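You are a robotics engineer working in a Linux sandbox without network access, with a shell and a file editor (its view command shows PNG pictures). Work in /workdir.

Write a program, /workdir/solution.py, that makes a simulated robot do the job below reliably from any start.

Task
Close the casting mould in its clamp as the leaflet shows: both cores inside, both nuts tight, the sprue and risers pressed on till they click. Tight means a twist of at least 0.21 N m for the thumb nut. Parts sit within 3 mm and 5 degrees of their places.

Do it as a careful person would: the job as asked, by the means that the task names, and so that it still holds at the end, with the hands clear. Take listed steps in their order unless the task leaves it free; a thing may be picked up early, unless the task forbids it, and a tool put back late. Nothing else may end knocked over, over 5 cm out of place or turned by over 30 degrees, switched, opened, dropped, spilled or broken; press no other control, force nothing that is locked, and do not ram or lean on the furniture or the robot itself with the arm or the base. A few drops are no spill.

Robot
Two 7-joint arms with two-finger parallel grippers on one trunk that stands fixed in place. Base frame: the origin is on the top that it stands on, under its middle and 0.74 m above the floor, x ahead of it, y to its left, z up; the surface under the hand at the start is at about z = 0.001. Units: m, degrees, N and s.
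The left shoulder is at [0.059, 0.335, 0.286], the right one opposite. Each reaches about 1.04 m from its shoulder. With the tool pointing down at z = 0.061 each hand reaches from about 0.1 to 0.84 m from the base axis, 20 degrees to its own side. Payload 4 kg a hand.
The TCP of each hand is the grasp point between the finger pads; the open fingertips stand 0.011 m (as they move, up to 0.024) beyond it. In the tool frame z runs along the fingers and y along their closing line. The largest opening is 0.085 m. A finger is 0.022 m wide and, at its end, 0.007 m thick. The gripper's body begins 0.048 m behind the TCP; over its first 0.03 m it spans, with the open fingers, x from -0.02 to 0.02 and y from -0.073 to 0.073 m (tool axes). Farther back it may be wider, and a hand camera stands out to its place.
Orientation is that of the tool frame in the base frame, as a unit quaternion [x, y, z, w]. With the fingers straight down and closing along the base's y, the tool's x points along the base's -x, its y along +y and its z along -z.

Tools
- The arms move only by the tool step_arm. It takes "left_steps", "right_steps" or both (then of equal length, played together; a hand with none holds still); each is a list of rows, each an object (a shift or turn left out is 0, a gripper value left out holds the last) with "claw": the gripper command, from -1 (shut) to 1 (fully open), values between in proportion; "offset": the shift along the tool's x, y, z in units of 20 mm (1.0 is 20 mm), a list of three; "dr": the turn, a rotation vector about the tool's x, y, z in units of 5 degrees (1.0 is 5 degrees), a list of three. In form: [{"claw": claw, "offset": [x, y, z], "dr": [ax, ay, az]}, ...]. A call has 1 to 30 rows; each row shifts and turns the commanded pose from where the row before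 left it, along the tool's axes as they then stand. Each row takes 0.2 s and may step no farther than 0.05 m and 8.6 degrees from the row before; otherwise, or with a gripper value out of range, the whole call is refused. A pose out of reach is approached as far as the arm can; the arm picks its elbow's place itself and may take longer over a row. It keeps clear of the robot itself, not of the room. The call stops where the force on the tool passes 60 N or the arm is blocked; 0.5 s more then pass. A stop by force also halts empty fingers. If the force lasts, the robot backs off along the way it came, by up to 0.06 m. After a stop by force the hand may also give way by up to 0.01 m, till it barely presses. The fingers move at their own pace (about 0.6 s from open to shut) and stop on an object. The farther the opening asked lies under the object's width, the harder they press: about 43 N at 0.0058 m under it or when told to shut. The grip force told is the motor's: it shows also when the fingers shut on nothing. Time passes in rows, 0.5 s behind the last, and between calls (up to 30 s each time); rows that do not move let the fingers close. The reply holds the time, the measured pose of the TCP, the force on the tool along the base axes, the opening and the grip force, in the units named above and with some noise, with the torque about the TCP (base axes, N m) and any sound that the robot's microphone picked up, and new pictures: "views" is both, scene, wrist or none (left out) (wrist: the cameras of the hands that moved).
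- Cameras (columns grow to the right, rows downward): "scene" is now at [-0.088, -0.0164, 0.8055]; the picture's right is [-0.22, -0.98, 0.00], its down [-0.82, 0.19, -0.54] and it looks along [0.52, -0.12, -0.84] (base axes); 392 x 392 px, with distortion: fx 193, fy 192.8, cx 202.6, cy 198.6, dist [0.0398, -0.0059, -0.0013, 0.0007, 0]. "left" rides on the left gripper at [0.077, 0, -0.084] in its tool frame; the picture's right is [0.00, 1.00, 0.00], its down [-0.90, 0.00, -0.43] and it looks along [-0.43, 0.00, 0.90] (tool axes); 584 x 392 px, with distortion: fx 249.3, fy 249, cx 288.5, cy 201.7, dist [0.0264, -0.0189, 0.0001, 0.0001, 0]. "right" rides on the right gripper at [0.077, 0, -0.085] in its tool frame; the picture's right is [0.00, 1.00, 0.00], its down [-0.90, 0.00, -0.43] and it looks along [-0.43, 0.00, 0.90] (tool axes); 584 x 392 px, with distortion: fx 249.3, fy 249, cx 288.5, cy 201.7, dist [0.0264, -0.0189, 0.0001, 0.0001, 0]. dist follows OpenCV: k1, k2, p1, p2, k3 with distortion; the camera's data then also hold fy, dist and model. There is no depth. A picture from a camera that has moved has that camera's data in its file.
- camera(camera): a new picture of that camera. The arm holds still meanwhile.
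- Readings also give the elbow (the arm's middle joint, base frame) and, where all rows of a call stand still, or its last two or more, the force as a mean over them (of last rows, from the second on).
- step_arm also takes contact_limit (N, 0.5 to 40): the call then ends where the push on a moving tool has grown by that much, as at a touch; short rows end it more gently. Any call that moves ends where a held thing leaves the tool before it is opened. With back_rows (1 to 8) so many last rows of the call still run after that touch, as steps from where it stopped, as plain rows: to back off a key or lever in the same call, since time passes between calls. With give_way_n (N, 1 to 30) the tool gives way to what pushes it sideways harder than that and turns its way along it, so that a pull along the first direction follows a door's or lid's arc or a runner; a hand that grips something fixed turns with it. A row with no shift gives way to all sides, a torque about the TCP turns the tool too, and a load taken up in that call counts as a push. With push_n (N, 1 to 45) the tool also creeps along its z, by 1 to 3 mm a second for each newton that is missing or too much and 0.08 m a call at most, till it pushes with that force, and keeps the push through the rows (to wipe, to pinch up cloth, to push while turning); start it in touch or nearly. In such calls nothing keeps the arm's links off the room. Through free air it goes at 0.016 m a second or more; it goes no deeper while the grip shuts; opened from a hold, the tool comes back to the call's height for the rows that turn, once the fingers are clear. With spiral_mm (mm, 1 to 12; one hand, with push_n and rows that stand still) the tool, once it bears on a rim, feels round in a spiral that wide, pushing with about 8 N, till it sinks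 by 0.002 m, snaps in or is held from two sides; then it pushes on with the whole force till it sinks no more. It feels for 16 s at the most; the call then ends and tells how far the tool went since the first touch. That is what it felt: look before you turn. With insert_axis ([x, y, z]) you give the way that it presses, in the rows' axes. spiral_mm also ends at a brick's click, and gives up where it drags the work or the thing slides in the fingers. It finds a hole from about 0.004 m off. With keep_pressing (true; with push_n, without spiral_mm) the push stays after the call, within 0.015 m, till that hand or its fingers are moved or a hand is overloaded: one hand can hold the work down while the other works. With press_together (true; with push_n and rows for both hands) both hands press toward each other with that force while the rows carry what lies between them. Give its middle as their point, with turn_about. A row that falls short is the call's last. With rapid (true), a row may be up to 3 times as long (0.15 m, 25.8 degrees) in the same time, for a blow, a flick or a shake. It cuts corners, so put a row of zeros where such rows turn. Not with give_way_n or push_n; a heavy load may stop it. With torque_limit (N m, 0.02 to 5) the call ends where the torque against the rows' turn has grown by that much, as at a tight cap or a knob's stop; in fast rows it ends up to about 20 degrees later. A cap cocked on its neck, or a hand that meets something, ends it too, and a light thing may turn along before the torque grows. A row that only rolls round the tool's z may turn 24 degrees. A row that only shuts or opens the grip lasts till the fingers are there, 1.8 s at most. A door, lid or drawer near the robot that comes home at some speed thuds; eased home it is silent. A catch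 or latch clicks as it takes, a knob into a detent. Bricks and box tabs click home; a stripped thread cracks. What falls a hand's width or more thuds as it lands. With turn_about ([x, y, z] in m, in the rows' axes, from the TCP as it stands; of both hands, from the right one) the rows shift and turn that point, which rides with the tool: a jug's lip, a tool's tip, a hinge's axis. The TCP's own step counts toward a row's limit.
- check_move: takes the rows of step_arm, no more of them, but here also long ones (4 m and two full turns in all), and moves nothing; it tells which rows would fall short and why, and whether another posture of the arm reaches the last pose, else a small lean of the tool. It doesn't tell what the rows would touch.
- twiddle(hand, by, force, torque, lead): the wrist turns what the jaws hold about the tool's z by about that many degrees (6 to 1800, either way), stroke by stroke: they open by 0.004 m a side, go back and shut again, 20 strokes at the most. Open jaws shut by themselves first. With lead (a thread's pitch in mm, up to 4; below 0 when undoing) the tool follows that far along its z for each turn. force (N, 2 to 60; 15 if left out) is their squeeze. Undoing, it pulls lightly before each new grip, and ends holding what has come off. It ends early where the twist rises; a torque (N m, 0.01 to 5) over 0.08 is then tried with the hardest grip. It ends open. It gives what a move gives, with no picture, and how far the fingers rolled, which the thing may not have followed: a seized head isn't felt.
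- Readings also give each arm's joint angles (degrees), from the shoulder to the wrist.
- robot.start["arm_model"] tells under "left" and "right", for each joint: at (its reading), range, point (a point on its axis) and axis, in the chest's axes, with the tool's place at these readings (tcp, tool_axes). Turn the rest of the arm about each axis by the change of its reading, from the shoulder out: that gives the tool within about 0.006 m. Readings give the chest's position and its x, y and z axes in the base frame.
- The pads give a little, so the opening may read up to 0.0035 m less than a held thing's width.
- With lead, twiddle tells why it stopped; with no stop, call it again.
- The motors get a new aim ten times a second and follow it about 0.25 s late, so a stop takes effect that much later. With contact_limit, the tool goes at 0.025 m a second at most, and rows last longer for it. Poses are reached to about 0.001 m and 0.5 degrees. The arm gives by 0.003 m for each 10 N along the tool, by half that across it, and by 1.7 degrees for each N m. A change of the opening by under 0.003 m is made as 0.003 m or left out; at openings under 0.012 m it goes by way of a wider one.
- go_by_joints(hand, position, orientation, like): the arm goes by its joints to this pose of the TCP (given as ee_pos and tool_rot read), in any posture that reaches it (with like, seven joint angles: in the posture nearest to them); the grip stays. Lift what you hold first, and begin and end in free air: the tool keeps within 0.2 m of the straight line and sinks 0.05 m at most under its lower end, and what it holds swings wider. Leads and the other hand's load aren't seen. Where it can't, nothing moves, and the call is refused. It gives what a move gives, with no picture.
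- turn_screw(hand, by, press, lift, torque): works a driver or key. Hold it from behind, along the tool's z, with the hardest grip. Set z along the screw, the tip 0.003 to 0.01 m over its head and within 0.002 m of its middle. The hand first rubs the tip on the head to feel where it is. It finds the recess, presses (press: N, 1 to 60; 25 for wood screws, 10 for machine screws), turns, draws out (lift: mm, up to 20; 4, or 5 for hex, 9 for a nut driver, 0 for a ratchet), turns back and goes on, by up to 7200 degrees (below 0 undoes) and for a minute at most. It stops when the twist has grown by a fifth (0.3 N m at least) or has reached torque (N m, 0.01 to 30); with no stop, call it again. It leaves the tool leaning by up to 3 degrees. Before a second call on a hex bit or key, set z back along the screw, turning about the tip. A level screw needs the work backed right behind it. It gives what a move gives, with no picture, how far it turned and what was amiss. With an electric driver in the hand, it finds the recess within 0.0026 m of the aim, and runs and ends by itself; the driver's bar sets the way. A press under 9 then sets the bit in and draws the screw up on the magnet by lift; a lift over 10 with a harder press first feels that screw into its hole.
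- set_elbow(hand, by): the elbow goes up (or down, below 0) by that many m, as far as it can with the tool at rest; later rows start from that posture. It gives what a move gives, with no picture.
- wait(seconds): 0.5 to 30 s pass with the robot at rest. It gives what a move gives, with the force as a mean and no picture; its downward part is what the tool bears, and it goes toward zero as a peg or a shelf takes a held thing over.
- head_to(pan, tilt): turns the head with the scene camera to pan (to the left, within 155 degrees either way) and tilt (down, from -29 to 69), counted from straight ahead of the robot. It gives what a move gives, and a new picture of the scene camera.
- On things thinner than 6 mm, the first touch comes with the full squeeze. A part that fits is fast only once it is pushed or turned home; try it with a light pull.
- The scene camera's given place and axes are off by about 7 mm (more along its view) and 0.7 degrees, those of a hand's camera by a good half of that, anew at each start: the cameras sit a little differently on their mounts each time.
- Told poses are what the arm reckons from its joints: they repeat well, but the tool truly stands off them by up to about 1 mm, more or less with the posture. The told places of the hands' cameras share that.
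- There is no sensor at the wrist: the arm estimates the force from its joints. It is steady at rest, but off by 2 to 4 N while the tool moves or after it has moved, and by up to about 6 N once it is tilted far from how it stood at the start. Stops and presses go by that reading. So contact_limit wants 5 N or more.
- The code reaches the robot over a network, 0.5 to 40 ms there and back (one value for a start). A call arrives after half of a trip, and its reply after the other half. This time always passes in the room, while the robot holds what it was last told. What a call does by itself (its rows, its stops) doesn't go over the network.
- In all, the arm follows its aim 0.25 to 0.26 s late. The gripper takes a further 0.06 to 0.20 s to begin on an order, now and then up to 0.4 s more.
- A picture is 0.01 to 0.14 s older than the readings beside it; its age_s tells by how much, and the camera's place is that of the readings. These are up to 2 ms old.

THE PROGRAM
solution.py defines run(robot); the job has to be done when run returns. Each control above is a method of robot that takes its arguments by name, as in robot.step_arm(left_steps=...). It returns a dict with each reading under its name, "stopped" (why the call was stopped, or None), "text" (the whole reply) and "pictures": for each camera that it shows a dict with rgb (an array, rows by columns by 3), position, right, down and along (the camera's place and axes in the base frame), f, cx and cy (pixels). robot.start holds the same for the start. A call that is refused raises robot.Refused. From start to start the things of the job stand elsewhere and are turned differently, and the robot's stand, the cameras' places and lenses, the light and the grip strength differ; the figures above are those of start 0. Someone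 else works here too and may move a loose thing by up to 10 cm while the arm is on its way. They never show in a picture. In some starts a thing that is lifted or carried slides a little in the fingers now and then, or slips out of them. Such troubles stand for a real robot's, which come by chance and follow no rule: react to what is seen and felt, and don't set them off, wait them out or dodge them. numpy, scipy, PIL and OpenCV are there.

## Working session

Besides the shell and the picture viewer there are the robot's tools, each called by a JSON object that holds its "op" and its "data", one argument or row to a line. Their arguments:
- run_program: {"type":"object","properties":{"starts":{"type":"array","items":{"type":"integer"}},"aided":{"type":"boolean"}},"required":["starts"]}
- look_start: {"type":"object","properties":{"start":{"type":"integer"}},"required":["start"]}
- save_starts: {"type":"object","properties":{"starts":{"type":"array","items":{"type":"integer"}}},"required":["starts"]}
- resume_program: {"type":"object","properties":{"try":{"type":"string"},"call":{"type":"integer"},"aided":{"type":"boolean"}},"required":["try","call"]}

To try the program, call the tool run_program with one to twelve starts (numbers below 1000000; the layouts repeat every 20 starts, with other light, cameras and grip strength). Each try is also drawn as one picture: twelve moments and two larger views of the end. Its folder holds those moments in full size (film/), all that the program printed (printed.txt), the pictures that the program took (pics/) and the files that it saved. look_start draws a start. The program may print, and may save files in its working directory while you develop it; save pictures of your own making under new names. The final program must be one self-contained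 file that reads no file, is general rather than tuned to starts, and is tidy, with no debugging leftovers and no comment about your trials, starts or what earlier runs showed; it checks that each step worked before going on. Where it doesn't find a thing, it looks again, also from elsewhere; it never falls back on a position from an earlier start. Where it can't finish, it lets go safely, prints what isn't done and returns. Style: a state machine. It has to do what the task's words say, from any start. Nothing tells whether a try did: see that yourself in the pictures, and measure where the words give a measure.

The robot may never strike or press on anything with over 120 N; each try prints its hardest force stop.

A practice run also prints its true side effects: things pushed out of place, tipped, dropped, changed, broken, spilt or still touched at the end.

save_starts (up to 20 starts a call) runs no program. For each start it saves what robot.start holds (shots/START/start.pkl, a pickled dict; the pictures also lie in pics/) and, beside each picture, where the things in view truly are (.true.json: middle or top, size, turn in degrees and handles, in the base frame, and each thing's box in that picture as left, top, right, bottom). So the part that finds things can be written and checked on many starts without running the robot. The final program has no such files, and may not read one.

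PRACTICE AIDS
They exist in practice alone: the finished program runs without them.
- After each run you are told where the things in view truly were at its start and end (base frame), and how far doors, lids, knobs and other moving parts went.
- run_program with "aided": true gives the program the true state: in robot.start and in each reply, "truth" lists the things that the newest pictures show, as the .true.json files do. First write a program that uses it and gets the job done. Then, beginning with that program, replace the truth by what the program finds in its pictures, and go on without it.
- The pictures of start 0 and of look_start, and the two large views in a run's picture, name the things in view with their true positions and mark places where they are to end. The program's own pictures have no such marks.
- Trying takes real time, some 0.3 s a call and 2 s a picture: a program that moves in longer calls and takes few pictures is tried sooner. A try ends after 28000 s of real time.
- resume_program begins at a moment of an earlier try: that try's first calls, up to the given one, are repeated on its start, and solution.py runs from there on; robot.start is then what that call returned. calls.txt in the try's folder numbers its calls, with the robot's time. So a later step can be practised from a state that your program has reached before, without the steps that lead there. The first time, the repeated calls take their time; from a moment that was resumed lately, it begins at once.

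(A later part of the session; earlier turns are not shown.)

```bash
cd /workdir && cat dev/s40_terrain.py dev/s50_arm.py dev/s60_plan.py dev/x_debug.py dev/show.py
```

```text
# ---------------------------------------------------------------- room to move

class Terrain:
    """How high things stand on the table, in cells of a millimetre."""

    ORIGIN, SIZE = np.array([-0.1, -0.7]), np.array([850, 1400])

    def __init__(self, shapes):
        self.maps = {0: np.full(self.SIZE, TABLE, np.float32)}
        hulls = [apply(pose, hull) for shape, pose in shapes for hull in shape.hulls]
        for hull in sorted(hulls, key=lambda points: points[:, 2].max()):
            corners = np.round((hull[:, :2] - self.ORIGIN) / MM)[:, ::-1].astype(np.int32)
            cv2.fillConvexPoly(self.maps[0], cv2.convexHull(corners), float(hull[:, 2].max()))

    def cells(self, points):
        return tuple(np.round((points[:, :2] - self.ORIGIN) / MM).astype(int).clip(0, self.SIZE - 1).T)

    def heights(self, points, margin=0):
        """The height of all that lies within margin mm beside each point."""
        if margin not in self.maps:
            disc = cv2.getStructuringElement(cv2.MORPH_ELLIPSE, (2 * margin + 1,) * 2)
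            self.maps[margin] = cv2.dilate(self.maps[0], disc)
        return self.maps[margin][self.cells(points)]

    def headroom(self, points, margin):
        return float((points[:, 2] - self.heights(points, margin)).min())

    def space(self, points):
        """How far each point is from anything that stands on the table."""
        bare = (self.maps[0] < TABLE + MM).astype(np.uint8)
        return cv2.distanceTransform(bare, cv2.DIST_L2, 5)[self.cells(points)] * MM

    def tightness(self, tool, opening):
        """A cost for the lack of room round the hand; infinite if it would touch."""
        if self.headroom(apply(tool, HAND.skin), 8) < 8 * MM:
            return np.inf
        points = apply(tool, fingers(opening).skin)
        if self.headroom(points, 1) < 0.4 * MM:
            return np.inf
        return next(cost for margin, cost in ((8, 0), (4, 15), (2, 50), (1, 150))
                    if self.headroom(points, margin) >= 0.4 * MM)


def block(x0, x1, y0, y1, height):
    """A box on the table, in m."""
    outline = rectangle(x1 - x0, y1 - y0, (x0 + x1) / 2, (y0 + y1) / 2) / MM
    return Shape(1000).solid(outline, 0, height / MM, edges="")


# ---------------------------------------------------------------- arms

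class Trouble(Exception):
    """A step did not go as planned."""


def tool_pose(position, yaw, tilt=0.0):
    """The tool pointing down, its camera toward the robot at yaw 0; tilt raises the camera's side."""
    return frame(position, yaw, tilt) @ DOWN


def tool_yaw(pose):
    return heading(pose, 1) - 90


class Arm:
    """One arm with its gripper and camera."""

    WRIST = np.array([0, 0, -0.31])

    def __init__(self, robot, readings, name):
        self.robot, self.readings, self.name = robot, readings, name
        self.side = 1 if name == "left" else -1
        self.shoulder = np.array(readings["chest position"]) + readings["arm_model"][name]["point"][1]
        self.rest = self.above(self.shoulder + [0.25, 0.22 * self.side, 0.08])
        self.mount = np.eye(4)  # correction of the camera's told pose

    def read(self, what):
        return self.readings[f"{self.name}_{what}"]

    @property
    def pose(self):
        out = np.eye(4)
        out[:3, :3] = Rotation.from_quat(self.read("tool_rot")).as_matrix()
        out[:3, 3] = self.read("ee_pos")
        return out

    def call(self, method, **arguments):
        reply = getattr(self.robot, method)(**arguments)
        self.readings.update(reply)
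        return reply

    def look(self):
        picture = self.call("camera", camera=self.name)["pictures"][self.name]
        view = View(picture, self.pose, self.read("opening"))
        view.camera = view.told @ self.mount
        return view

    def polar(self, pose):
        """The wrist's level distance and bearing from the shoulder, and the twist.

        The twist is the tool's yaw counted from where its camera faces the shoulder,
        which the last joint cannot pass.
        """
        x, y, _ = apply(pose, self.WRIST) - self.shoulder
        bearing = np.degrees(np.arctan2(y, x))
        return np.array([np.hypot(x, y), bearing, (tool_yaw(pose) - bearing) % 360])

    def above(self, position, twist=180):
        """The tool pointing down at a position with the given twist."""
        return tool_pose(position, self.polar(tool_pose(position, 0))[1] + twist)

    def strain(self, pose):
        """How awkward a pose is for this arm; infinite if it is not to be tried."""
        radius, bearing, twist = self.polar(pose)
        span = np.linalg.norm(apply(pose, self.WRIST) - self.shoulder)
        freedom = 150 if lean(pose) > 160 else 50
        if radius < 0.26 or span > 0.71 or abs(twist - 180) > freedom or abs(bearing) > 90:
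            return np.inf
        return 20 * ((twist - 180) / freedom) ** 2 + 30 * ((radius - 0.46) / 0.22) ** 4

    def detour(self, start, goal):
        """A cost for how far the wrist has to turn."""
        return abs(self.polar(goal)[2] - self.polar(start)[2]) / 12

    def line(self, start, goal, step=0.035):
        """Poses from start to goal: the wrist swings round the shoulder and turns the way it can."""
        first, last = self.polar(start), self.polar(goal)
        a, b = frame(yaw=-first[1:].sum()) @ start, frame(yaw=-last[1:].sum()) @ goal
        tilt, change = turn_between(a, b), last - first
        length = np.linalg.norm(goal[:3, 3] - start[:3, 3]) * 1.15
        count = int(max(length / step, (abs(change[1:].sum()) + np.linalg.norm(tilt)) / 8, abs(change[1]) / 4)) + 1
        poses = []
        for share in np.arange(1, count + 1) / count:
            radius, bearing, twist = first + share * change
            pose = frame(yaw=bearing + twist) @ a @ nudge(np.r_[0, 0, 0, tilt * share])
            pose[:3, 3] = self.shoulder + apply(frame(yaw=bearing), [radius, 0, 0]) - pose[:3, :3] @ self.WRIST
            pose[2, 3] = start[2, 3] + share * (goal[2, 3] - start[2, 3])
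            poses.append(pose)
        return poses

    def rows(self, poses):
        """The rows that lead from the first pose through the others."""
        return [{"offset": (apply(inv(a), b[:3, 3]) / 0.02).tolist(), "dr": (turn_between(a, b) / 5).tolist()}
                for a, b in zip(poses, poses[1:])]

    def path(self, goals, step=0.035):
        """Poses from the present one through the goals, pausing at each so that no corner is cut."""
        poses = [self.pose]
        for goal in goals:
            if np.abs(goal - poses[-1]).max() > 1e-4:
                poses += self.line(poses[-1], goal, step) + [goal]
        return poses

    def can_move(self, goals):
        poses = self.path(goals)
        coarse = poses[:-1:max(3, len(poses) // 28 + 1)] + poses[-1:]
        reply = self.robot.check_move(**{f"{self.name}_steps": self.rows(coarse)})
        return "fall short" not in reply["text"]

    def play(self, rows, **options):
        for first in range(0, len(rows), 30):
            reply = self.call("step_arm", **{f"{self.name}_steps": rows[first:first + 30]}, **options)
            if reply["stopped"]:
                break
        return reply

    def move(self, goals, step=0.035):
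        reply = self.play(self.rows(self.path(goals, step)) or [{}])
        short = np.linalg.norm(self.pose[:3, 3] - goals[-1][:3, 3])
        if reply["stopped"] or short > 0.006 or np.linalg.norm(turn_between(self.pose, goals[-1])) > 3:
            raise Trouble(f"the {self.name} arm fell short of its goal ({reply['stopped']})")

    def lift(self, height, step=0.015, **options):
        """Go straight up, or down if the height is below zero."""
        count = int(abs(height) / step) + 1
        row = {"offset": (self.pose[2, :3] * height / count / 0.02).tolist()}
        return self.play([row] * count + [{}], **options)

    def settle(self, goal, point=(0, 0, 0), tolerance=0.25 * MM, tries=4):
        """Bring a point of the tool to its goal; tiny steps only take effect as part of a hop."""
        for _ in range(tries):
            pose = self.pose
            error, turn = apply(goal, point) - apply(pose, point), turn_between(pose, goal)
            if np.linalg.norm(error[:2]) < tolerance and abs(error[2]) < 0.8 * MM and np.linalg.norm(turn) < 0.45:
                return
            aim = goal
            if np.linalg.norm(error) < 1.2 * MM and np.linalg.norm(turn) < 0.7:
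                aim = pose @ nudge(0.7 * np.r_[apply(inv(pose), goal[:3, 3]), turn])
            hop = UP * 3 * MM
            poses = [pose, shifted(pose, hop), *self.line(shifted(pose, hop), shifted(aim, hop), 0.01)]
            self.play(self.rows(poses + [shifted(aim, hop / 2), aim]))

    def grip(self, opening):
        """Drive the jaws to an opening; 0 shuts them with the full squeeze."""
        self.play([{"claw": float(np.clip(opening / 0.0425 - 1, -1, 1))}])

    def go_home(self):
        """Go to the resting place in the posture that all other moves begin from."""
        if self.pose[2, 3] < self.rest[2, 3] - 0.02:
            self.lift(self.rest[2, 3] - self.pose[2, 3], 0.035)
        self.call("go_by_joints", hand=self.name, position=self.rest[:3, 3].tolist(),
                  orientation=Rotation.from_matrix(self.rest[:3, :3]).as_quat().tolist(),
                  like=[41, 5, 0, 100, 0, 75, 0])


# ---------------------------------------------------------------- planning

@dataclass
class Move:
    """One way to take a thing and put it somewhere."""
    arm: Arm
    grasp: np.ndarray   # the tool in the part's frame
    opening: float      # of the jaws before they close
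    cost: float
    goal: np.ndarray = None
    into_seat: bool = False


def top_grasps(thing):
    """Grasps from above, each with a cost for being off centre or shallow."""
    part, heights = thing.part, thing.corners[:, 2]
    tips = part.tips if thing.upright else max(2 * MM, np.ptp(heights) - 22 * MM)
    point = np.r_[thing.middle[:2], heights.min() + tips + fingertip(part.width)]
    aside = 16 * MM if part.period == 180 else 3 * MM
    changes = [([0, 0, 0], 0), ([aside, 0, 0], 20), ([-aside, 0, 0], 20), ([0, 0, -3.5 * MM], 45)]
    turns = np.arange(0, 360, 180 if thing.lying else part.period or 15)
    return [(inv(thing.pose) @ tool_pose(point, tool_yaw(thing.pose) + turn) @ frame(shift), cost)
            for turn in turns for shift, cost in changes]


def leaning_grasp(thing, tilt):
    """A grasp, leaning toward the end that is to come up, for turning the thing by a right angle."""
    yaw = tool_yaw(thing.pose)
    ahead = frame(yaw=yaw)[:3, 0]
    reach = thing.corners @ ahead
    tips = thing.middle + ahead * (reach.min() + max(0.55 * np.ptp(reach), 11 * MM) - thing.middle @ ahead)
    tips[2] = thing.corners[:, 2].min() + 2.2 * MM + 11 * MM * np.sin(np.radians(tilt))
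    return inv(thing.pose) @ tool_pose(tips, yaw, tilt) @ frame([0, 0, -fingertip(thing.part.width)])


class Bench:
    """What is known of the table: the mat, the parts that are built up and the loose ones."""

    def __init__(self, arms, clamp, edges):
        self.arms = arms
        self.centre = Bench.square(clamp)
        self.near, self.far, self.right, self.left = edges
        self.built = [Thing(CLAMP, clamp)]
        self.loose = []
        self.update()

    @staticmethod
    def square(clamp):
        """A frame at the clamp whose x points away from the robot."""
        return frame(clamp[:3, 3], wrap(heading(clamp), 90))

    def update(self, but=None):
        """Map the room that the hands have, leaving out the thing that is to be taken."""
        leaflet = [block(self.far + 0.006 * k, self.far + 0.2, -1, 1, 0.017 * (k + 1)) for k in range(16)]
        other_kits = [block(self.near, self.far, self.left + 0.02, 1, 0.08),
                      block(self.near, self.far, -1, self.right - 0.02, 0.08)]
        column = Shape(1000).solid(circle(110), 0, 300, edges="")
        shapes = bodies(self.built + self.loose, but) + [(shape, self.centre) for shape in leaflet]
        shapes += [(column, frame(foot * [1, 1, 0])) for foot in (0 * UP, *(arm.shoulder for arm in self.arms))]
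        self.known = Terrain(shapes)
        self.wary = Terrain(shapes + [(shape, self.centre) for shape in other_kits])

    def beyond_mat(self, points):
        """How far the points go over the mat's sides, toward the other kits."""
        y = apply(inv(self.centre), np.atleast_2d(points))[:, 1]
        return max(0.0, y.max() - self.left, self.right - y.min())

    def places(self, points):
        """The points raised onto whatever is built up there."""
        return np.c_[points[:, :2], Terrain(bodies(self.built)).heights(points)]

    def area(self, margin, step):
        """Points on the mat and so far round it, but not on the leaflet."""
        points = grid(self.near - margin, min(self.far, self.far + margin), self.right - margin, self.left + margin, step)
        return apply(self.centre, points * [1, 1, 0])

    def route(self, arm, start, goal, opening, load=None):
        """The lowest clear way from start to goal: up, across and down."""
        points = np.vstack([fingers(opening).skin, HAND.skin] + ([] if load is None else [load]))
        level = 0.0
        for pose in [start, *arm.line(start, goal, 0.012)]:
            lack = 0.012 - self.wary.headroom(apply(pose, points), 10)
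            level = max(level, pose[2, 3] + lack if lack > 0 else 0)
        return [shifted(pose, UP * max(0, level - pose[2, 3])) for pose in (start, goal)] + [goal]

    def tightness(self, tool, opening):
        if lean(tool) < 160:
            return self.wary.tightness(tool, opening)
        tips = apply(tool, np.vstack(fingers(opening).hulls[::2]))
        return self.known.tightness(tool, opening) + self.beyond_mat(tips) / MM

    def free_poses(self, thing, pitch):
        """Poses of the thing on free spots of the mat, each with a cost for the way there."""
        spots = self.area(-0.03, 0.025)
        spots = spots[self.known.space(spots) > 0.03 + thing.part.height / 2]
        rest = resting(thing.part, frame(pitch=pitch))
        turns = [frame(yaw=yaw) @ rest for yaw in range(0, 360, 30)]
        return [(shifted(turn, spot), 100 * np.linalg.norm(spot - thing.middle)) for spot in spots for turn in turns]

    def handy_poses(self, thing):
        """Free poses in which the thing, resting as it does, can be turned up easily."""
        poses = self.free_poses(thing, min(thing.part.pitches, key=lambda pitch: abs(pitch - lean(thing.pose))))
        grasp = leaning_grasp(Thing(thing.part, poses[0][0]), 45) if poses else None
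        rated = [(pose, cost + 3 * min(arm.strain(pose @ grasp) for arm in self.arms)) for pose, cost in poses]
        return [(pose, cost) for pose, cost in rated
                if cost < np.inf and self.wary.tightness(pose @ grasp, thing.part.width + 24 * MM) == 0]

    def best_move(self, thing, grasps, goals, active):
        """The cheapest move that the arm can make among the grasps and goals, or None."""
        picks, width = [], thing.part.width
        for grasp, cost in grasps:
            tool = thing.pose @ grasp
            strains = [arm.strain(tool) + (40 if arm is not active else 0) for arm in self.arms]
            if min(strains) < np.inf:
                tight, opening = min((self.tightness(tool, width + gap) + extra, width + gap)
                                     for gap, extra in ((14 * MM, 0), (7 * MM, 30)))
                picks += [Move(arm, grasp, opening, cost + tight + strain + arm.detour(arm.pose, tool))
                          for arm, strain in zip(self.arms, strains) if tight + strain < np.inf]
        picks = sorted(picks, key=lambda pick: pick.cost)[:8000 // max(len(goals), 1)]
        moves = [replace(pick, goal=goal, cost=pick.cost + cost + pick.arm.strain(goal @ pick.grasp)
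                         + pick.arm.detour(thing.pose @ pick.grasp, goal @ pick.grasp))
                 for pick in picks for goal, cost in goals]
        clear = []
        for move in sorted(moves, key=lambda move: move.cost):
            if move.cost == np.inf or len(clear) >= 6 and move.cost > clear[5].cost:
                break
            move.cost += self.tightness(move.goal @ move.grasp, width + 9 * MM)
            if move.cost < np.inf:
                clear = sorted(clear + [move], key=lambda move: move.cost)
        for move in clear[:12]:
            arm, pick, load = move.arm, thing.pose @ move.grasp, apply(inv(move.grasp), thing.part.shape.skin)
            way = self.route(arm, arm.pose, pick, move.opening)
            if arm.can_move(way + self.route(arm, pick, move.goal @ move.grasp, width, load)):
                return move
        return None

    def plan(self, thing, seat, active):
        """The next move for the thing: into its seat, up onto its foot, or to a handier place."""
        self.update(but=thing)
        part = thing.part
        if thing.upright:
            move = self.best_move(thing, top_grasps(thing), [(seat @ turn, 0) for turn in part.symmetries], active)
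            if move:
                return replace(move, into_seat=True)
            return self.best_move(thing, top_grasps(thing), self.free_poses(thing, 0), active)
        alike = [np.eye(4)] if thing.lying else part.symmetries
        for tilt in (45, 35, 55):
            for turn in alike:
                thing_now = Thing(part, thing.pose @ turn)
                goals = self.free_poses(thing, 0 if thing.lying else part.pitches[1])
                move = self.best_move(thing_now, [(leaning_grasp(thing_now, tilt), 0)], goals, active)
                if move:
                    return replace(move, grasp=turn @ move.grasp, goal=move.goal @ inv(turn))
        return self.best_move(thing, top_grasps(thing), self.handy_poses(thing), active)


# ================================================================ DEV ONLY
import pickle, time, os, traceback
np.set_printoptions(precision=2, suppress=True, linewidth=200)
DBG = dict(n=0, job=None, state='', last=None)
def _log(*a):
    j = DBG['job']; print('%6.1f' % j.arms[0].readings['t'], *a, flush=True)
def _pose(p):
    return '[%.1f %.1f %.1f] y%.1f l%.1f' % (*(p[:3, 3] * 1e3), tool_yaw(p), lean(p))
def _mark(view, part, pose):
    if hasattr(view, 'file'):
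        view.items.append((part.name, pose)); _save(view)
def _save(v):
    pickle.dump(dict(rgb=v.rgb, focal=v.focal, centre=v.centre, dist=v.dist, told=v.told, camera=v.camera, tool=v.tool, opening=v.opening, items=v.items, truth=v.truth), open(v.file, 'wb'))
_look = Arm.look
def look(self):
    v = _look(self); v.file = 'v%03d_%s_%s.pkl' % (DBG['n'], DBG['state'], self.name[0]); DBG['n'] += 1
    v.items = []; v.opening = self.read('opening'); v.truth = self.readings.get('truth'); _save(v); DBG['last'] = v; return v
Arm.look = look
_call = Arm.call
def call(self, method, **kw):
    r = _call(self, method, **kw)
    opts = {k: v for k, v in kw.items() if k in ('contact_limit', 'push_n', 'spiral_mm', 'torque_limit', 'give_way_n')}
    extra = [l[:200] for l in r['text'].split('\n') if not l.startswith(('left_', 'right_', 'chest', 'head', 't:')) and 'joints allow' not in l] if method != 'camera' else []
    if opts or r['stopped'] or r.get('sound'):
        _log('     ', opts, _pose(self.pose), 'F', self.read('force'), 'T', self.read('ft_torque'), 'op', self.read('opening'), self.read('finger_force'), ' | '.join(e.split('; the commanded')[0] for e in extra))
    return r
Arm.call = call
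_can = Arm.can_move
def can(self, goals):
    ok = _can(self, goals)
    if not ok: _log('      cannot', self.name)
    return ok
Arm.can_move = can
_find_held = find_held
def find_held(view, part, held, covers):
    h, s = _find_held(view, part, held, covers); _mark(view, part, view.tool @ h)
    _log('    held %.2f' % s, h[:3, 3] * 1e3, 'change', (h[:3, 3] - held[:3, 3]) * 1e3, turn_between(np.eye(4), h @ inv(held)), view.file[:4]); return h, s
_refine = refine
def refine(views, thing, spread, *a, **k):
    r = _refine(views, thing, spread, *a, **k)
    if not DBG.get('quiet'):
        _log('    fit %s %.2f' % (thing.part.name[:5], r.score), _pose(r.pose), 'moved', (r.middle - thing.middle) * 1e3, views[-1].file[:4]); _mark(views[-1], thing.part, r.pose)
    return r
_search = search
def search(*a, **k):
    DBG['quiet'] = True; r = _search(*a, **k); DBG['quiet'] = False; return r
_fit_mount = fit_mount
def fit_mount(views, clamp):
    r = _fit_mount(views, clamp); _log('    mount', r[0][:3, 3] * 1e3, turn_between(np.eye(4), r[0]), _pose(r[1]), '%.2f' % r[2]); return r
def _dump(j):
    b = j.bench
    pickle.dump(dict(mounts=[a.mount for a in j.arms], arm=j.arms.index(j.arm), edges=(b.near, b.far, b.right, b.left), built=[(t.part.name, t.pose) for t in b.built], tight=j.nuts_tight), open('state_%07.1f.pkl' % j.arms[0].readings['t'], 'wb'))
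def _restore(j, f):
    d = pickle.load(open(f, 'rb')); P = {p.name: p for p in (CLAMP, LOWER, CORE, UPPER, BAR, NUT, SPRUE, RISER)}
    for a, m in zip(j.arms, d['mounts']): a.mount = m
    j.arm = j.arms[d['arm']]; j.bench = Bench(j.arms, d['built'][0][1], d['edges']); j.bench.built = [Thing(P[n], p) for n, p in d['built']]; j.bench.update(); j.nuts_tight = d['tight']
def _wrap(name):
    f = getattr(Job, name)
    def g(self):
        DBG['state'] = name; t0 = time.process_time()
        if name == 'next_step': _dump(self)
        else: _log(name, self.arm.name[0], self.step.part.name if self.bench and len(self.bench.built) < len(STEPS) else '')
        r = f(self)
        if name == 'find_clamp': _log('    mat', np.array([self.bench.near, self.bench.far, self.bench.right, self.bench.left]) * 1e3)
        if name == 'survey':
            _log('    loose', ', '.join('%s %.2f (%.0f %.0f) l%.0f' % (t.part.name[:5], t.score, *t.middle[:2] * 1e3, lean(t.pose)) for t in self.bench.loose), 'cpu %.1f' % (time.process_time() - t0))
            for t in self.bench.loose: _mark(DBG['last'], t.part, t.pose)
        if name == 'examine':
            m = self.move; _mark(DBG['last'], self.target.part, self.target.pose)
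            _log('    target %.2f' % self.target.score, _pose(self.target.pose), 'plan', m.arm.name[0], 'cost %.0f op %.0f' % (m.cost, m.opening * 1e3), 'tw %.0f>%.0f' % (m.arm.polar(self.target.pose @ m.grasp)[2], m.arm.polar(m.goal @ m.grasp)[2]), 'tilt %.0f' % (180 - lean(self.target.pose @ m.grasp)), 'seat' if m.into_seat else _pose(m.goal), 'cpu %.1f' % (time.process_time() - t0), DBG['last'].file[:4])
        if name in ('insert',): _log('    over seat %.2f' % (self.height_over_seat() * 1e3))
        return r
    g.__name__ = name; setattr(Job, name, g)
for _n in 'prepare find_clamp next_step survey examine approach grasp carry set_down align insert press release check run_down tighten recover finish give_up'.split():
    _wrap(_n)
RESUME = None
def run(robot):
    j = DBG['job'] = Job(robot)
    if RESUME:
        _restore(j, RESUME); j.prepare = j.next_step
    j.run()
import pickle,sys,glob
sys.path.insert(0,'/workdir/dev')
exec(''.join(open(f'/workdir/dev/{f}.py').read() for f in ('s10_geom','s20_parts','s30_view')))
from mont import mont
PARTS={p.name:p for p in (CLAMP,LOWER,CORE,UPPER,BAR,NUT,SPRUE,RISER)}
def loadv(f):
    d=pickle.load(open(f,'rb')); t=d['told']
    v=View(dict(rgb=d['rgb'],f=d['focal'][0],fy=d['focal'][1],cx=d['centre'][0],cy=d['centre'][1],dist=d['dist'],right=t[:3,0],down=t[:3,1],along=t[:3,2],position=t[:3,3]),d['tool'],d.get('opening',0.05))
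    v.camera=d['camera']; v.items=d['items']; v.name=f.split('/')[-1][:-4]; return v
def overlay(v,items,size=380,pad=14,full=False,marks=True):
    P=[]
    for n,pose in items:
        sh=PARTS[n].shape; P.append(v.project(apply(pose,sh.samples[sh.seen_from(apply(inv(pose),v.eye)),:3])))
    if full or not P: x0,y0,x1,y1=0,0,*v.rgb.shape[1::-1]
    else:
        x0,y0=np.maximum(P[0].min(0)-pad,0).astype(int);x1,y1=(P[0].max(0)+pad).astype(int)
    im=v.rgb[y0:y1,x0:x1,::-1]
    if im.size==0: return np.zeros((size,size,3),np.uint8)
    s=size/max(im.shape[:2]); im=cv2.resize(im,None,fx=s,fy=s,interpolation=cv2.INTER_CUBIC)
    if marks:
      for i,px in enumerate(P):
        for p in px[::1 if s>2 else 2]: cv2.circle(im,tuple(np.round(((p-[x0,y0]+.5)*s-.5)*16).astype(int)),10,(255,255,0) if i==0 else (0,255,0),-1,cv2.LINE_AA,4)
    im=cv2.rotate(im,cv2.ROTATE_180); cv2.putText(im,getattr(v,'name',''),(3,14),0,0.45,(0,255,255),1); return im
if __name__=='__main__':
    import argparse
    a=argparse.ArgumentParser();a.add_argument('f',nargs='+');a.add_argument('-o',default='/workdir/a.png');a.add_argument('-c',type=int,default=4);a.add_argument('-s',type=int,default=340);a.add_argument('-p',type=int,default=20);a.add_argument('-F',action='store_true');a.add_argument('-n',action='store_true')
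    a=a.parse_args(); vs=[loadv(f) for f in a.f]
    mont([overlay(v,v.items,a.s,a.p,a.F,not a.n) for v in vs],a.o,a.c,rot=False)
```

{"op": "resume_program", "data": {
  "try": "runs/012_start0",
  "call": 422
}}

```text
start 0: the program ran to its end; ended at 940 s after 207 calls; force stops 0; side effects: mould riser1 is still touched; picture: runs/014_start0/film.png
truly, at the start (base frame, m): lower mould half middle [0.232, 0.109, 0.014], turned -102.0 degrees; window core middle [0.329, 0.09, 0.014], turned -66.0 degrees; window core middle [0.284, -0.008, 0.014], turned -108.0 degrees; upper mould half middle [0.375, 0.165, 0.016], turned 159.0 degrees; clamp bar middle [0.216, -0.109, 0.011], turned 13.0 degrees; thumb nut middle [0.235, -0.205, 0.01], turned 119.0 degrees; vent riser middle [0.224, 0.021, 0.009], turned -132.0 degrees; thumb nut middle [0.433, -0.127, 0.01], turned -89.0 degrees; vent riser middle [0.419, -0.052, 0.009], turned 176.0 degrees; pouring sprue middle [0.383, -0.233, 0.017], turned -103.0 degrees; mould leaflet middle [0.592, -0.005, 0.133], turned -90.0 degrees; model coal wagon middle [0.368, 0.325, 0.016], turned -94.0 degrees; model railway signal middle [0.443, 0.349, 0.028], turned -90.0 degrees; loft floor middle [0.393, -0.346, 0.019], turned -87.0 degrees; sluice gate middle [0.298, -0.326, 0.022], turned -94.0 degrees; short stone wall middle [0.228, -0.301, 0.026], turned 0.0 degrees
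truly, at the end (base frame, m): lower mould half middle [0.338, -0.005, 0.024], turned -91.0 degrees; upper mould half middle [0.338, -0.005, 0.046], turned -91.0 degrees; clamp bar middle [0.337, -0.005, 0.069], turned 90.0 degrees; thumb nut middle [0.338, 0.053, 0.078], turned -129.0 degrees; vent riser middle [0.224, 0.021, 0.009], turned -132.0 degrees; thumb nut middle [0.338, -0.063, 0.078], turned -161.0 degrees; vent riser middle [0.31, 0.556, 0.345], turned 125.0 degrees; pouring sprue middle [0.337, -0.005, 0.09], turned -14.0 degrees; model poplar tree middle [0.333, -0.461, 0.039], turned -85.0 degrees; stone window wall middle [0.248, -0.441, 0.026], turned -92.0 degrees; millstone middle [0.203, -0.561, 0.008], turned -90.0 degrees; stone door wall middle [0.198, -0.441, 0.026], turned -88.0 degrees; scenic mill base middle [0.323, -0.631, 0.027], turned -90.0 degrees; short stone wall middle [0.228, -0.351, 0.026], turned 0.0 degrees; scenic river base middle [0.343, 0.635, 0.01], turned -90.0 degrees; model steam engine middle [0.368, 0.425, 0.022], turned -85.0 degrees
 tw 52>95 tilt 0 [292.4 195.0 10.5] y-120.0 l93.8 cpu 0.8 v025
 848.5 approach l riser
 851.8     fit riser 0.92 [433.5 -46.5 10.4] y-175.0 l93.8 moved [-0.65  0.24 -0.04] v026
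 851.8     fit riser 0.93 [434.1 -46.7 9.7] y-175.5 l93.8 moved [ 0.65 -0.1  -0.7 ] v026
 854.5 grasp l riser
 856.2       {'contact_limit': 9} [417.2 -48.3 27.2] y4.4 l179.7 F [1.4, 0.7, -2.6] T [-0.15, 0.41, 0.14] op 0.0267 0.0 
grasp: the fingers missed the riser
 857.2 recover l riser
 859.9 survey l riser
 867.9     loose riser 0.92 (418 -47) l94, riser 0.55 (224 21) l94 cpu 0.5
 867.9 examine l riser
 875.1     target 0.96 [434.8 -45.5 10.8] y-174.5 l93.8 plan l cost 82 op 27 tw 52>95 tilt 0 [292.4 195.0 10.5] y-120.0 l93.8 cpu 0.8 v028
 875.1 approach l riser
 878.3     fit riser 0.91 [434.4 -45.5 10.8] y-174.5 l93.8 moved [-0.32  0.02 -0.07] v029
 878.3     fit riser 0.92 [434.7 -45.5 10.5] y-174.5 l93.8 moved [ 0.27 -0.01 -0.3 ] v029
 879.6 grasp l riser
 881.4       {'contact_limit': 9} [417.7 -47.7 28.3] y5.4 l179.7 F [2.7, 1.4, -1.6] T [-0.11, 0.5, 0.17] op 0.0265 0.0 
grasp: the fingers missed the riser
 882.5 recover l riser
 884.7 survey l riser
 892.5     loose riser 0.85 (417 -47) l94, riser 0.59 (224 21) l94 cpu 0.4
 892.5 examine l riser
 900.0     target 0.92 [434.1 -45.0 10.7] y-174.4 l93.8 plan l cost 82 op 27 tw 53>95 tilt 0 [292.4 195.0 10.5] y-120.0 l93.8 cpu 0.8 v031
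 900.0 approach l riser
 902.9     fit riser 0.98 [434.2 -44.9 10.7] y-174.3 l93.8 moved [0.05 0.11 0.05] v032
 902.9     fit riser 0.96 [434.1 -45.0 10.9] y-174.3 l93.8 moved [-0.11 -0.09  0.18] v032
 904.3 grasp l riser
 906.0       {'contact_limit': 9} [416.9 -46.6 28.3] y5.7 l179.9 F [1.3, 1.8, -1.5] T [-0.09, 0.38, 0.15] op 0.0267 0.0 
grasp: the fingers missed the riser
 907.2 recover l riser
 909.4 survey l riser
 917.4     loose riser 0.89 (418 -45) l94, riser 0.59 (224 21) l94 cpu 0.4
 917.4 examine l riser
 924.2     target 0.91 [434.2 -43.0 10.7] y-173.5 l93.8 plan l cost 82 op 27 tw 53>95 tilt 0 [292.4 195.0 10.5] y-120.0 l93.8 cpu 0.8 v034
 924.2 approach l riser
 927.2     fit riser 0.95 [434.3 -42.8 10.7] y-173.7 l93.8 moved [ 0.05  0.28 -0.04] v035
 927.2     fit riser 0.93 [434.1 -43.0 10.9] y-173.8 l93.8 moved [-0.12 -0.22  0.25] v035
 927.2 grasp l riser
 929.0       {'contact_limit': 9} [417.4 -45.0 29.0] y6.4 l179.7 F [0.2, 1.6, -1.8] T [-0.05, 0.05, 0.07] op 0.0267 0.1 
grasp: the fingers missed the riser
 930.1 give_up l riser
Not done: riser not fitted; riser not fitted
```

```bash
cd /workdir && cut -c1-260 runs/014_start0/printed.txt | head -120
```

```text
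 636.1 survey l sprue
 646.3     loose sprue 0.94 (298 -154) l0, riser 0.91 (419 -52) l94, riser 0.57 (224 21) l94 cpu 0.8
 646.3 examine l sprue
 650.9     target 0.87 [297.6 -154.1 2.2] y0.2 l0.1 plan l cost 2 op 43 tw 199>201 tilt 0 seat cpu 1.3 v001
 650.9 approach l sprue
 654.2     fit sprue 0.88 [297.4 -154.3 2.4] y0.3 l0.1 moved [-0.26 -0.15  0.19] v002
 654.2     fit sprue 0.85 [297.5 -154.2 2.7] y-0.3 l0.1 moved [0.18 0.09 0.29] v002
 655.6 grasp l sprue
 657.8       {'contact_limit': 9} [297.1 -153.8 44.1] y-225.0 l179.9 F [1.9, -0.1, -0.4] T [0.06, 0.36, 0.01] op 0.0432 0.1 
 659.4 carry l sprue
 660.5     held 0.52 [ 0.35 -0.84 41.77] change [-0.33 -0.84 -0.11] [-0.03  0.44 -0.01] v003
 664.0 align l sprue
 664.0     held 0.41 [ 0.58 -0.96 41.93] change [ 0.23 -0.12  0.17] [-0.01  0.09  0.  ] v004
 664.0     fit clamp 0.00 [337.9 -3.5 59.5] y-269.6 l0.3 moved [ 0.29  0.62 -0.  ] v004
 669.6 press l sprue
 671.6       {'contact_limit': 6} [337.3 -4.2 112.7] y-209.7 l179.9 F [1.3, 0.1, -0.1] T [0.13, 0.41, 0.07] op 0.028 43.1 stopped in row 7 (left hand): the force on the tool changed by as much as was asked
   press: touch at 1.2421626685927138
 672.9       {'push_n': 10} [337.3 -4.1 111.9] y-209.7 l179.9 F [-0.4, 2.5, 9.8] T [0.23, 0.44, 0.11] op 0.028 42.9 
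   press 10 0.44221586810538893 None
 674.2       {'push_n': 20} [337.2 -4.4 110.6] y-209.7 l179.9 F [-2.2, 5.1, 20.2] T [0.28, 0.54, 0.12] op 0.028 42.7 
   press 20 -0.8577841318946067 None
 675.5       {'push_n': 30} [337.2 -4.0 111.4] y-209.7 l179.9 F [-4.0, 7.4, 31.5] T [0.38, 0.64, 0.11] op 0.028 42.6 heard: snap
   press 30 -0.05778413189461151 None
 676.8       {'push_n': 45} [338.9 -5.3 101.2] y-209.8 l179.4 F [-3.4, 5.9, 30.2] T [0.15, 0.23, 0.04] op 0.028 42.4 
   press 45 -10.255595318517344 None
 676.8 release l sprue
 679.9 check l sprue
 679.9     fit sprue 0.74 [337.7 -3.7 69.6] y15.1 l0.9 moved [-0.02  0.35  0.05] v005
 679.9 survey l riser
 683.9     loose riser 0.86 (420 -52) l94, riser 0.56 (224 21) l94 cpu 0.5
 683.9 examine l riser
 683.9       cannot right
 691.4     target 0.94 [436.3 -53.0 10.6] y-184.0 l93.8 plan l cost 86 op 27 tw 43>95 tilt 0 [292.4 195.0 10.5] y-120.0 l93.8 cpu 0.9 v007
 691.4 approach l riser
 694.5     fit riser 0.93 [436.2 -52.7 10.6] y-183.5 l93.8 moved [-0.15  0.15  0.  ] v008
 694.5     fit riser 0.93 [436.2 -52.9 10.7] y-183.8 l93.8 moved [ 0.05 -0.13  0.02] v008
 695.9 grasp l riser
 697.6       {'contact_limit': 9} [419.3 -51.2 28.7] y-4.0 l179.7 F [1.8, -0.1, -1.7] T [0.07, 0.45, 0.16] op 0.0265 0.1 
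grasp: the fingers missed the riser
 698.5 recover l riser
 700.7 survey l riser
 709.2     loose riser 0.85 (419 -53) l94, riser 0.59 (224 21) l94 cpu 0.5
 709.2 examine l riser
 709.2       cannot right
 716.4     target 0.90 [436.5 -53.8 10.7] y-183.1 l93.8 plan l cost 85 op 27 tw 44>95 tilt 0 [292.4 195.0 10.5] y-120.0 l93.8 cpu 0.9 v010
 716.4 approach l riser
 719.7     fit riser 0.92 [435.7 -53.8 10.6] y-182.9 l93.8 moved [-0.81 -0.15 -0.05] v011
 719.7     fit riser 0.89 [436.4 -53.7 9.8] y-182.9 l93.8 moved [ 0.73  0.12 -0.87] v011
 721.1 grasp l riser
 722.8       {'contact_limit': 9} [419.4 -52.1 27.3] y-3.1 l179.6 F [2.6, 1.2, -1.3] T [-0.12, 0.47, 0.11] op 0.0265 0.1 
grasp: the fingers missed the riser
 723.9 recover l riser
 726.4 survey l riser
 734.4     loose riser 0.93 (419 -53) l94, riser 0.58 (225 20) l94 cpu 0.5
 734.4 examine l riser
 741.6     target 0.90 [435.7 -52.4 10.7] y-180.4 l93.8 plan l cost 84 op 27 tw 47>95 tilt 0 [292.4 195.0 10.5] y-120.0 l93.8 cpu 0.9 v013
 741.6 approach l riser
 744.9     fit riser 0.96 [435.1 -52.1 10.8] y-180.3 l93.8 moved [-0.64  0.27  0.08] v014
 744.9     fit riser 0.92 [435.7 -52.2 10.2] y-180.1 l93.8 moved [ 0.61 -0.21 -0.61] v014
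 747.6 grasp l riser
 749.3       {'contact_limit': 9} [418.4 -52.2 28.3] y0.1 l179.9 F [2.2, 1.4, -2.0] T [0.01, 0.41, 0.07] op 0.0267 0.1 
grasp: the fingers missed the riser
 750.4 recover l riser
 752.9 survey l riser
 761.3     loose riser 0.88 (419 -51) l94, riser 0.63 (224 21) l94 cpu 0.5
 761.3 examine l riser
 768.5     target 0.90 [435.2 -50.5 10.6] y-178.3 l93.8 plan l cost 84 op 27 tw 49>95 tilt 0 [292.4 195.0 10.5] y-120.0 l93.8 cpu 0.9 v016
 768.5 approach l riser
 771.6     fit riser 0.92 [434.9 -50.4 10.6] y-178.2 l93.8 moved [-0.33 -0.01 -0.03] v017
 771.6     fit riser 0.92 [435.3 -50.5 10.2] y-178.3 l93.8 moved [ 0.36  0.01 -0.38] v017
 774.3 grasp l riser
 776.0       {'contact_limit': 9} [417.6 -50.9 28.4] y1.7 l179.8 F [2.7, 2.5, -1.5] T [-0.24, 0.51, 0.07] op 0.0265 0.1 
grasp: the fingers missed the riser
 777.1 recover l riser
 779.9 survey l riser
 788.1     loose riser 0.93 (418 -50) l94, riser 0.60 (224 21) l94 cpu 0.5
 788.1 examine l riser
 795.8     target 0.91 [435.2 -49.3 10.7] y-177.3 l93.8 plan l cost 83 op 27 tw 50>95 tilt 0 [292.4 195.0 10.5] y-120.0 l93.8 cpu 0.9 v019
 795.8 approach l riser
 799.1     fit riser 0.93 [435.0 -49.4 10.7] y-177.3 l93.8 moved [-0.24 -0.07 -0.02] v020
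 799.1     fit riser 0.92 [435.2 -49.4 10.4] y-177.4 l93.8 moved [ 0.21  0.04 -0.25] v020
 801.8 grasp l riser
 803.5       {'contact_limit': 9} [418.1 -50.1 28.0] y2.9 l179.6 F [2.0, 1.7, -3.4] T [-0.01, 0.42, 0.12] op 0.0265 0.1 
grasp: the fingers missed the riser
 804.4 recover l riser
 807.2 survey l riser
 815.4     loose riser 0.96 (418 -49) l94, riser 0.59 (224 21) l94 cpu 0.5
 815.4 examine l riser
 823.1     target 0.90 [435.0 -48.1 10.5] y-176.0 l93.8 plan l cost 83 op 27 tw 51>95 tilt 0 [292.4 195.0 10.5] y-120.0 l93.8 cpu 0.9 v022
 823.1 approach l riser
 826.1     fit riser 0.92 [434.8 -48.4 10.5] y-176.2 l93.8 moved [-0.19 -0.21 -0.05] v023
 826.1     fit riser 0.90 [435.1 -48.2 10.2] y-175.9 l93.8 moved [ 0.25  0.13 -0.34] v023
 827.5 grasp l riser
 829.2       {'contact_limit': 9} [418.0 -48.8 27.9] y3.9 l179.9 F [0.6, -0.8, -1.1] T [0.14, 0.3, 0.1] op 0.0267 0.0 
grasp: the fingers missed the riser
 830.4 recover l riser
 833.1 survey l riser
 841.3     loose riser 0.81 (418 -49) l94, riser 0.62 (224 20) l94 cpu 0.5
 841.3 examine l riser
 848.5     target 0.90 [434.1 -46.7 10.5] y-175.1 l93.8 plan l cost 82 op 27 tw 52>95 tilt 0 [292.4 195.0 10.5] y-120.0 l93.8 cpu 0.8 v025
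 848.5 approach l riser
 851.8     fit riser 0.92 [433.5 -46.5 10.4] y-175.0 l93.8 moved [-0.65  0.24 -0.04] v026
 851.8     fit riser 0.93 [434.1 -46.7 9.7] y-175.5 l93.8 moved [ 0.65 -0.1  -0.7 ] v026
 854.5 grasp l riser
 856.2       {'contact_limit': 9} [417.2 -48.3 27.2] y4.4 l179.7 F [1.4, 0.7, -2.6] T [-0.15, 0.41, 0.14] op 0.0267 0.0 
grasp: the fingers missed the riser
 857.2 recover l riser
 859.9 survey l riser
 867.9     loose riser 0.92 (418 -47) l94, riser 0.55 (224 21) l94 cpu 0.5
 867.9 examine l riser
 875.1     target 0.96 [434.8 -45.5 10.8] y-174.5 l93.8 plan l cost 82 op 27 tw 52>95 tilt 0 [292.4 195.0 10.5] y-120.0 l93.8 cpu 0.8 v028
 875.1 approach l riser
 878.3     fit riser 0.91 [434.4 -45.5 10.8] y-174.5 l93.8 moved [-0.32  0.02 -0.07] v029
 878.3     fit riser 0.92 [434.7 -45.5 10.5] y-174.5 l93.8 moved [ 0.27 -0.01 -0.3 ] v029
 879.6 grasp l riser
 881.4       {'contact_limit': 9} [417.7 -47.7 28.3] y5.4 l179.7 F [2.7, 1.4, -1.6] T [-0.11, 0.5, 0.17] op 0.0265 0.0 
grasp: the fingers missed the riser
 882.5 recover l riser
 884.7 survey l riser
 892.5     loose riser 0.85 (417 -47) l94, riser 0.59 (224 21) l94 cpu 0.4
```

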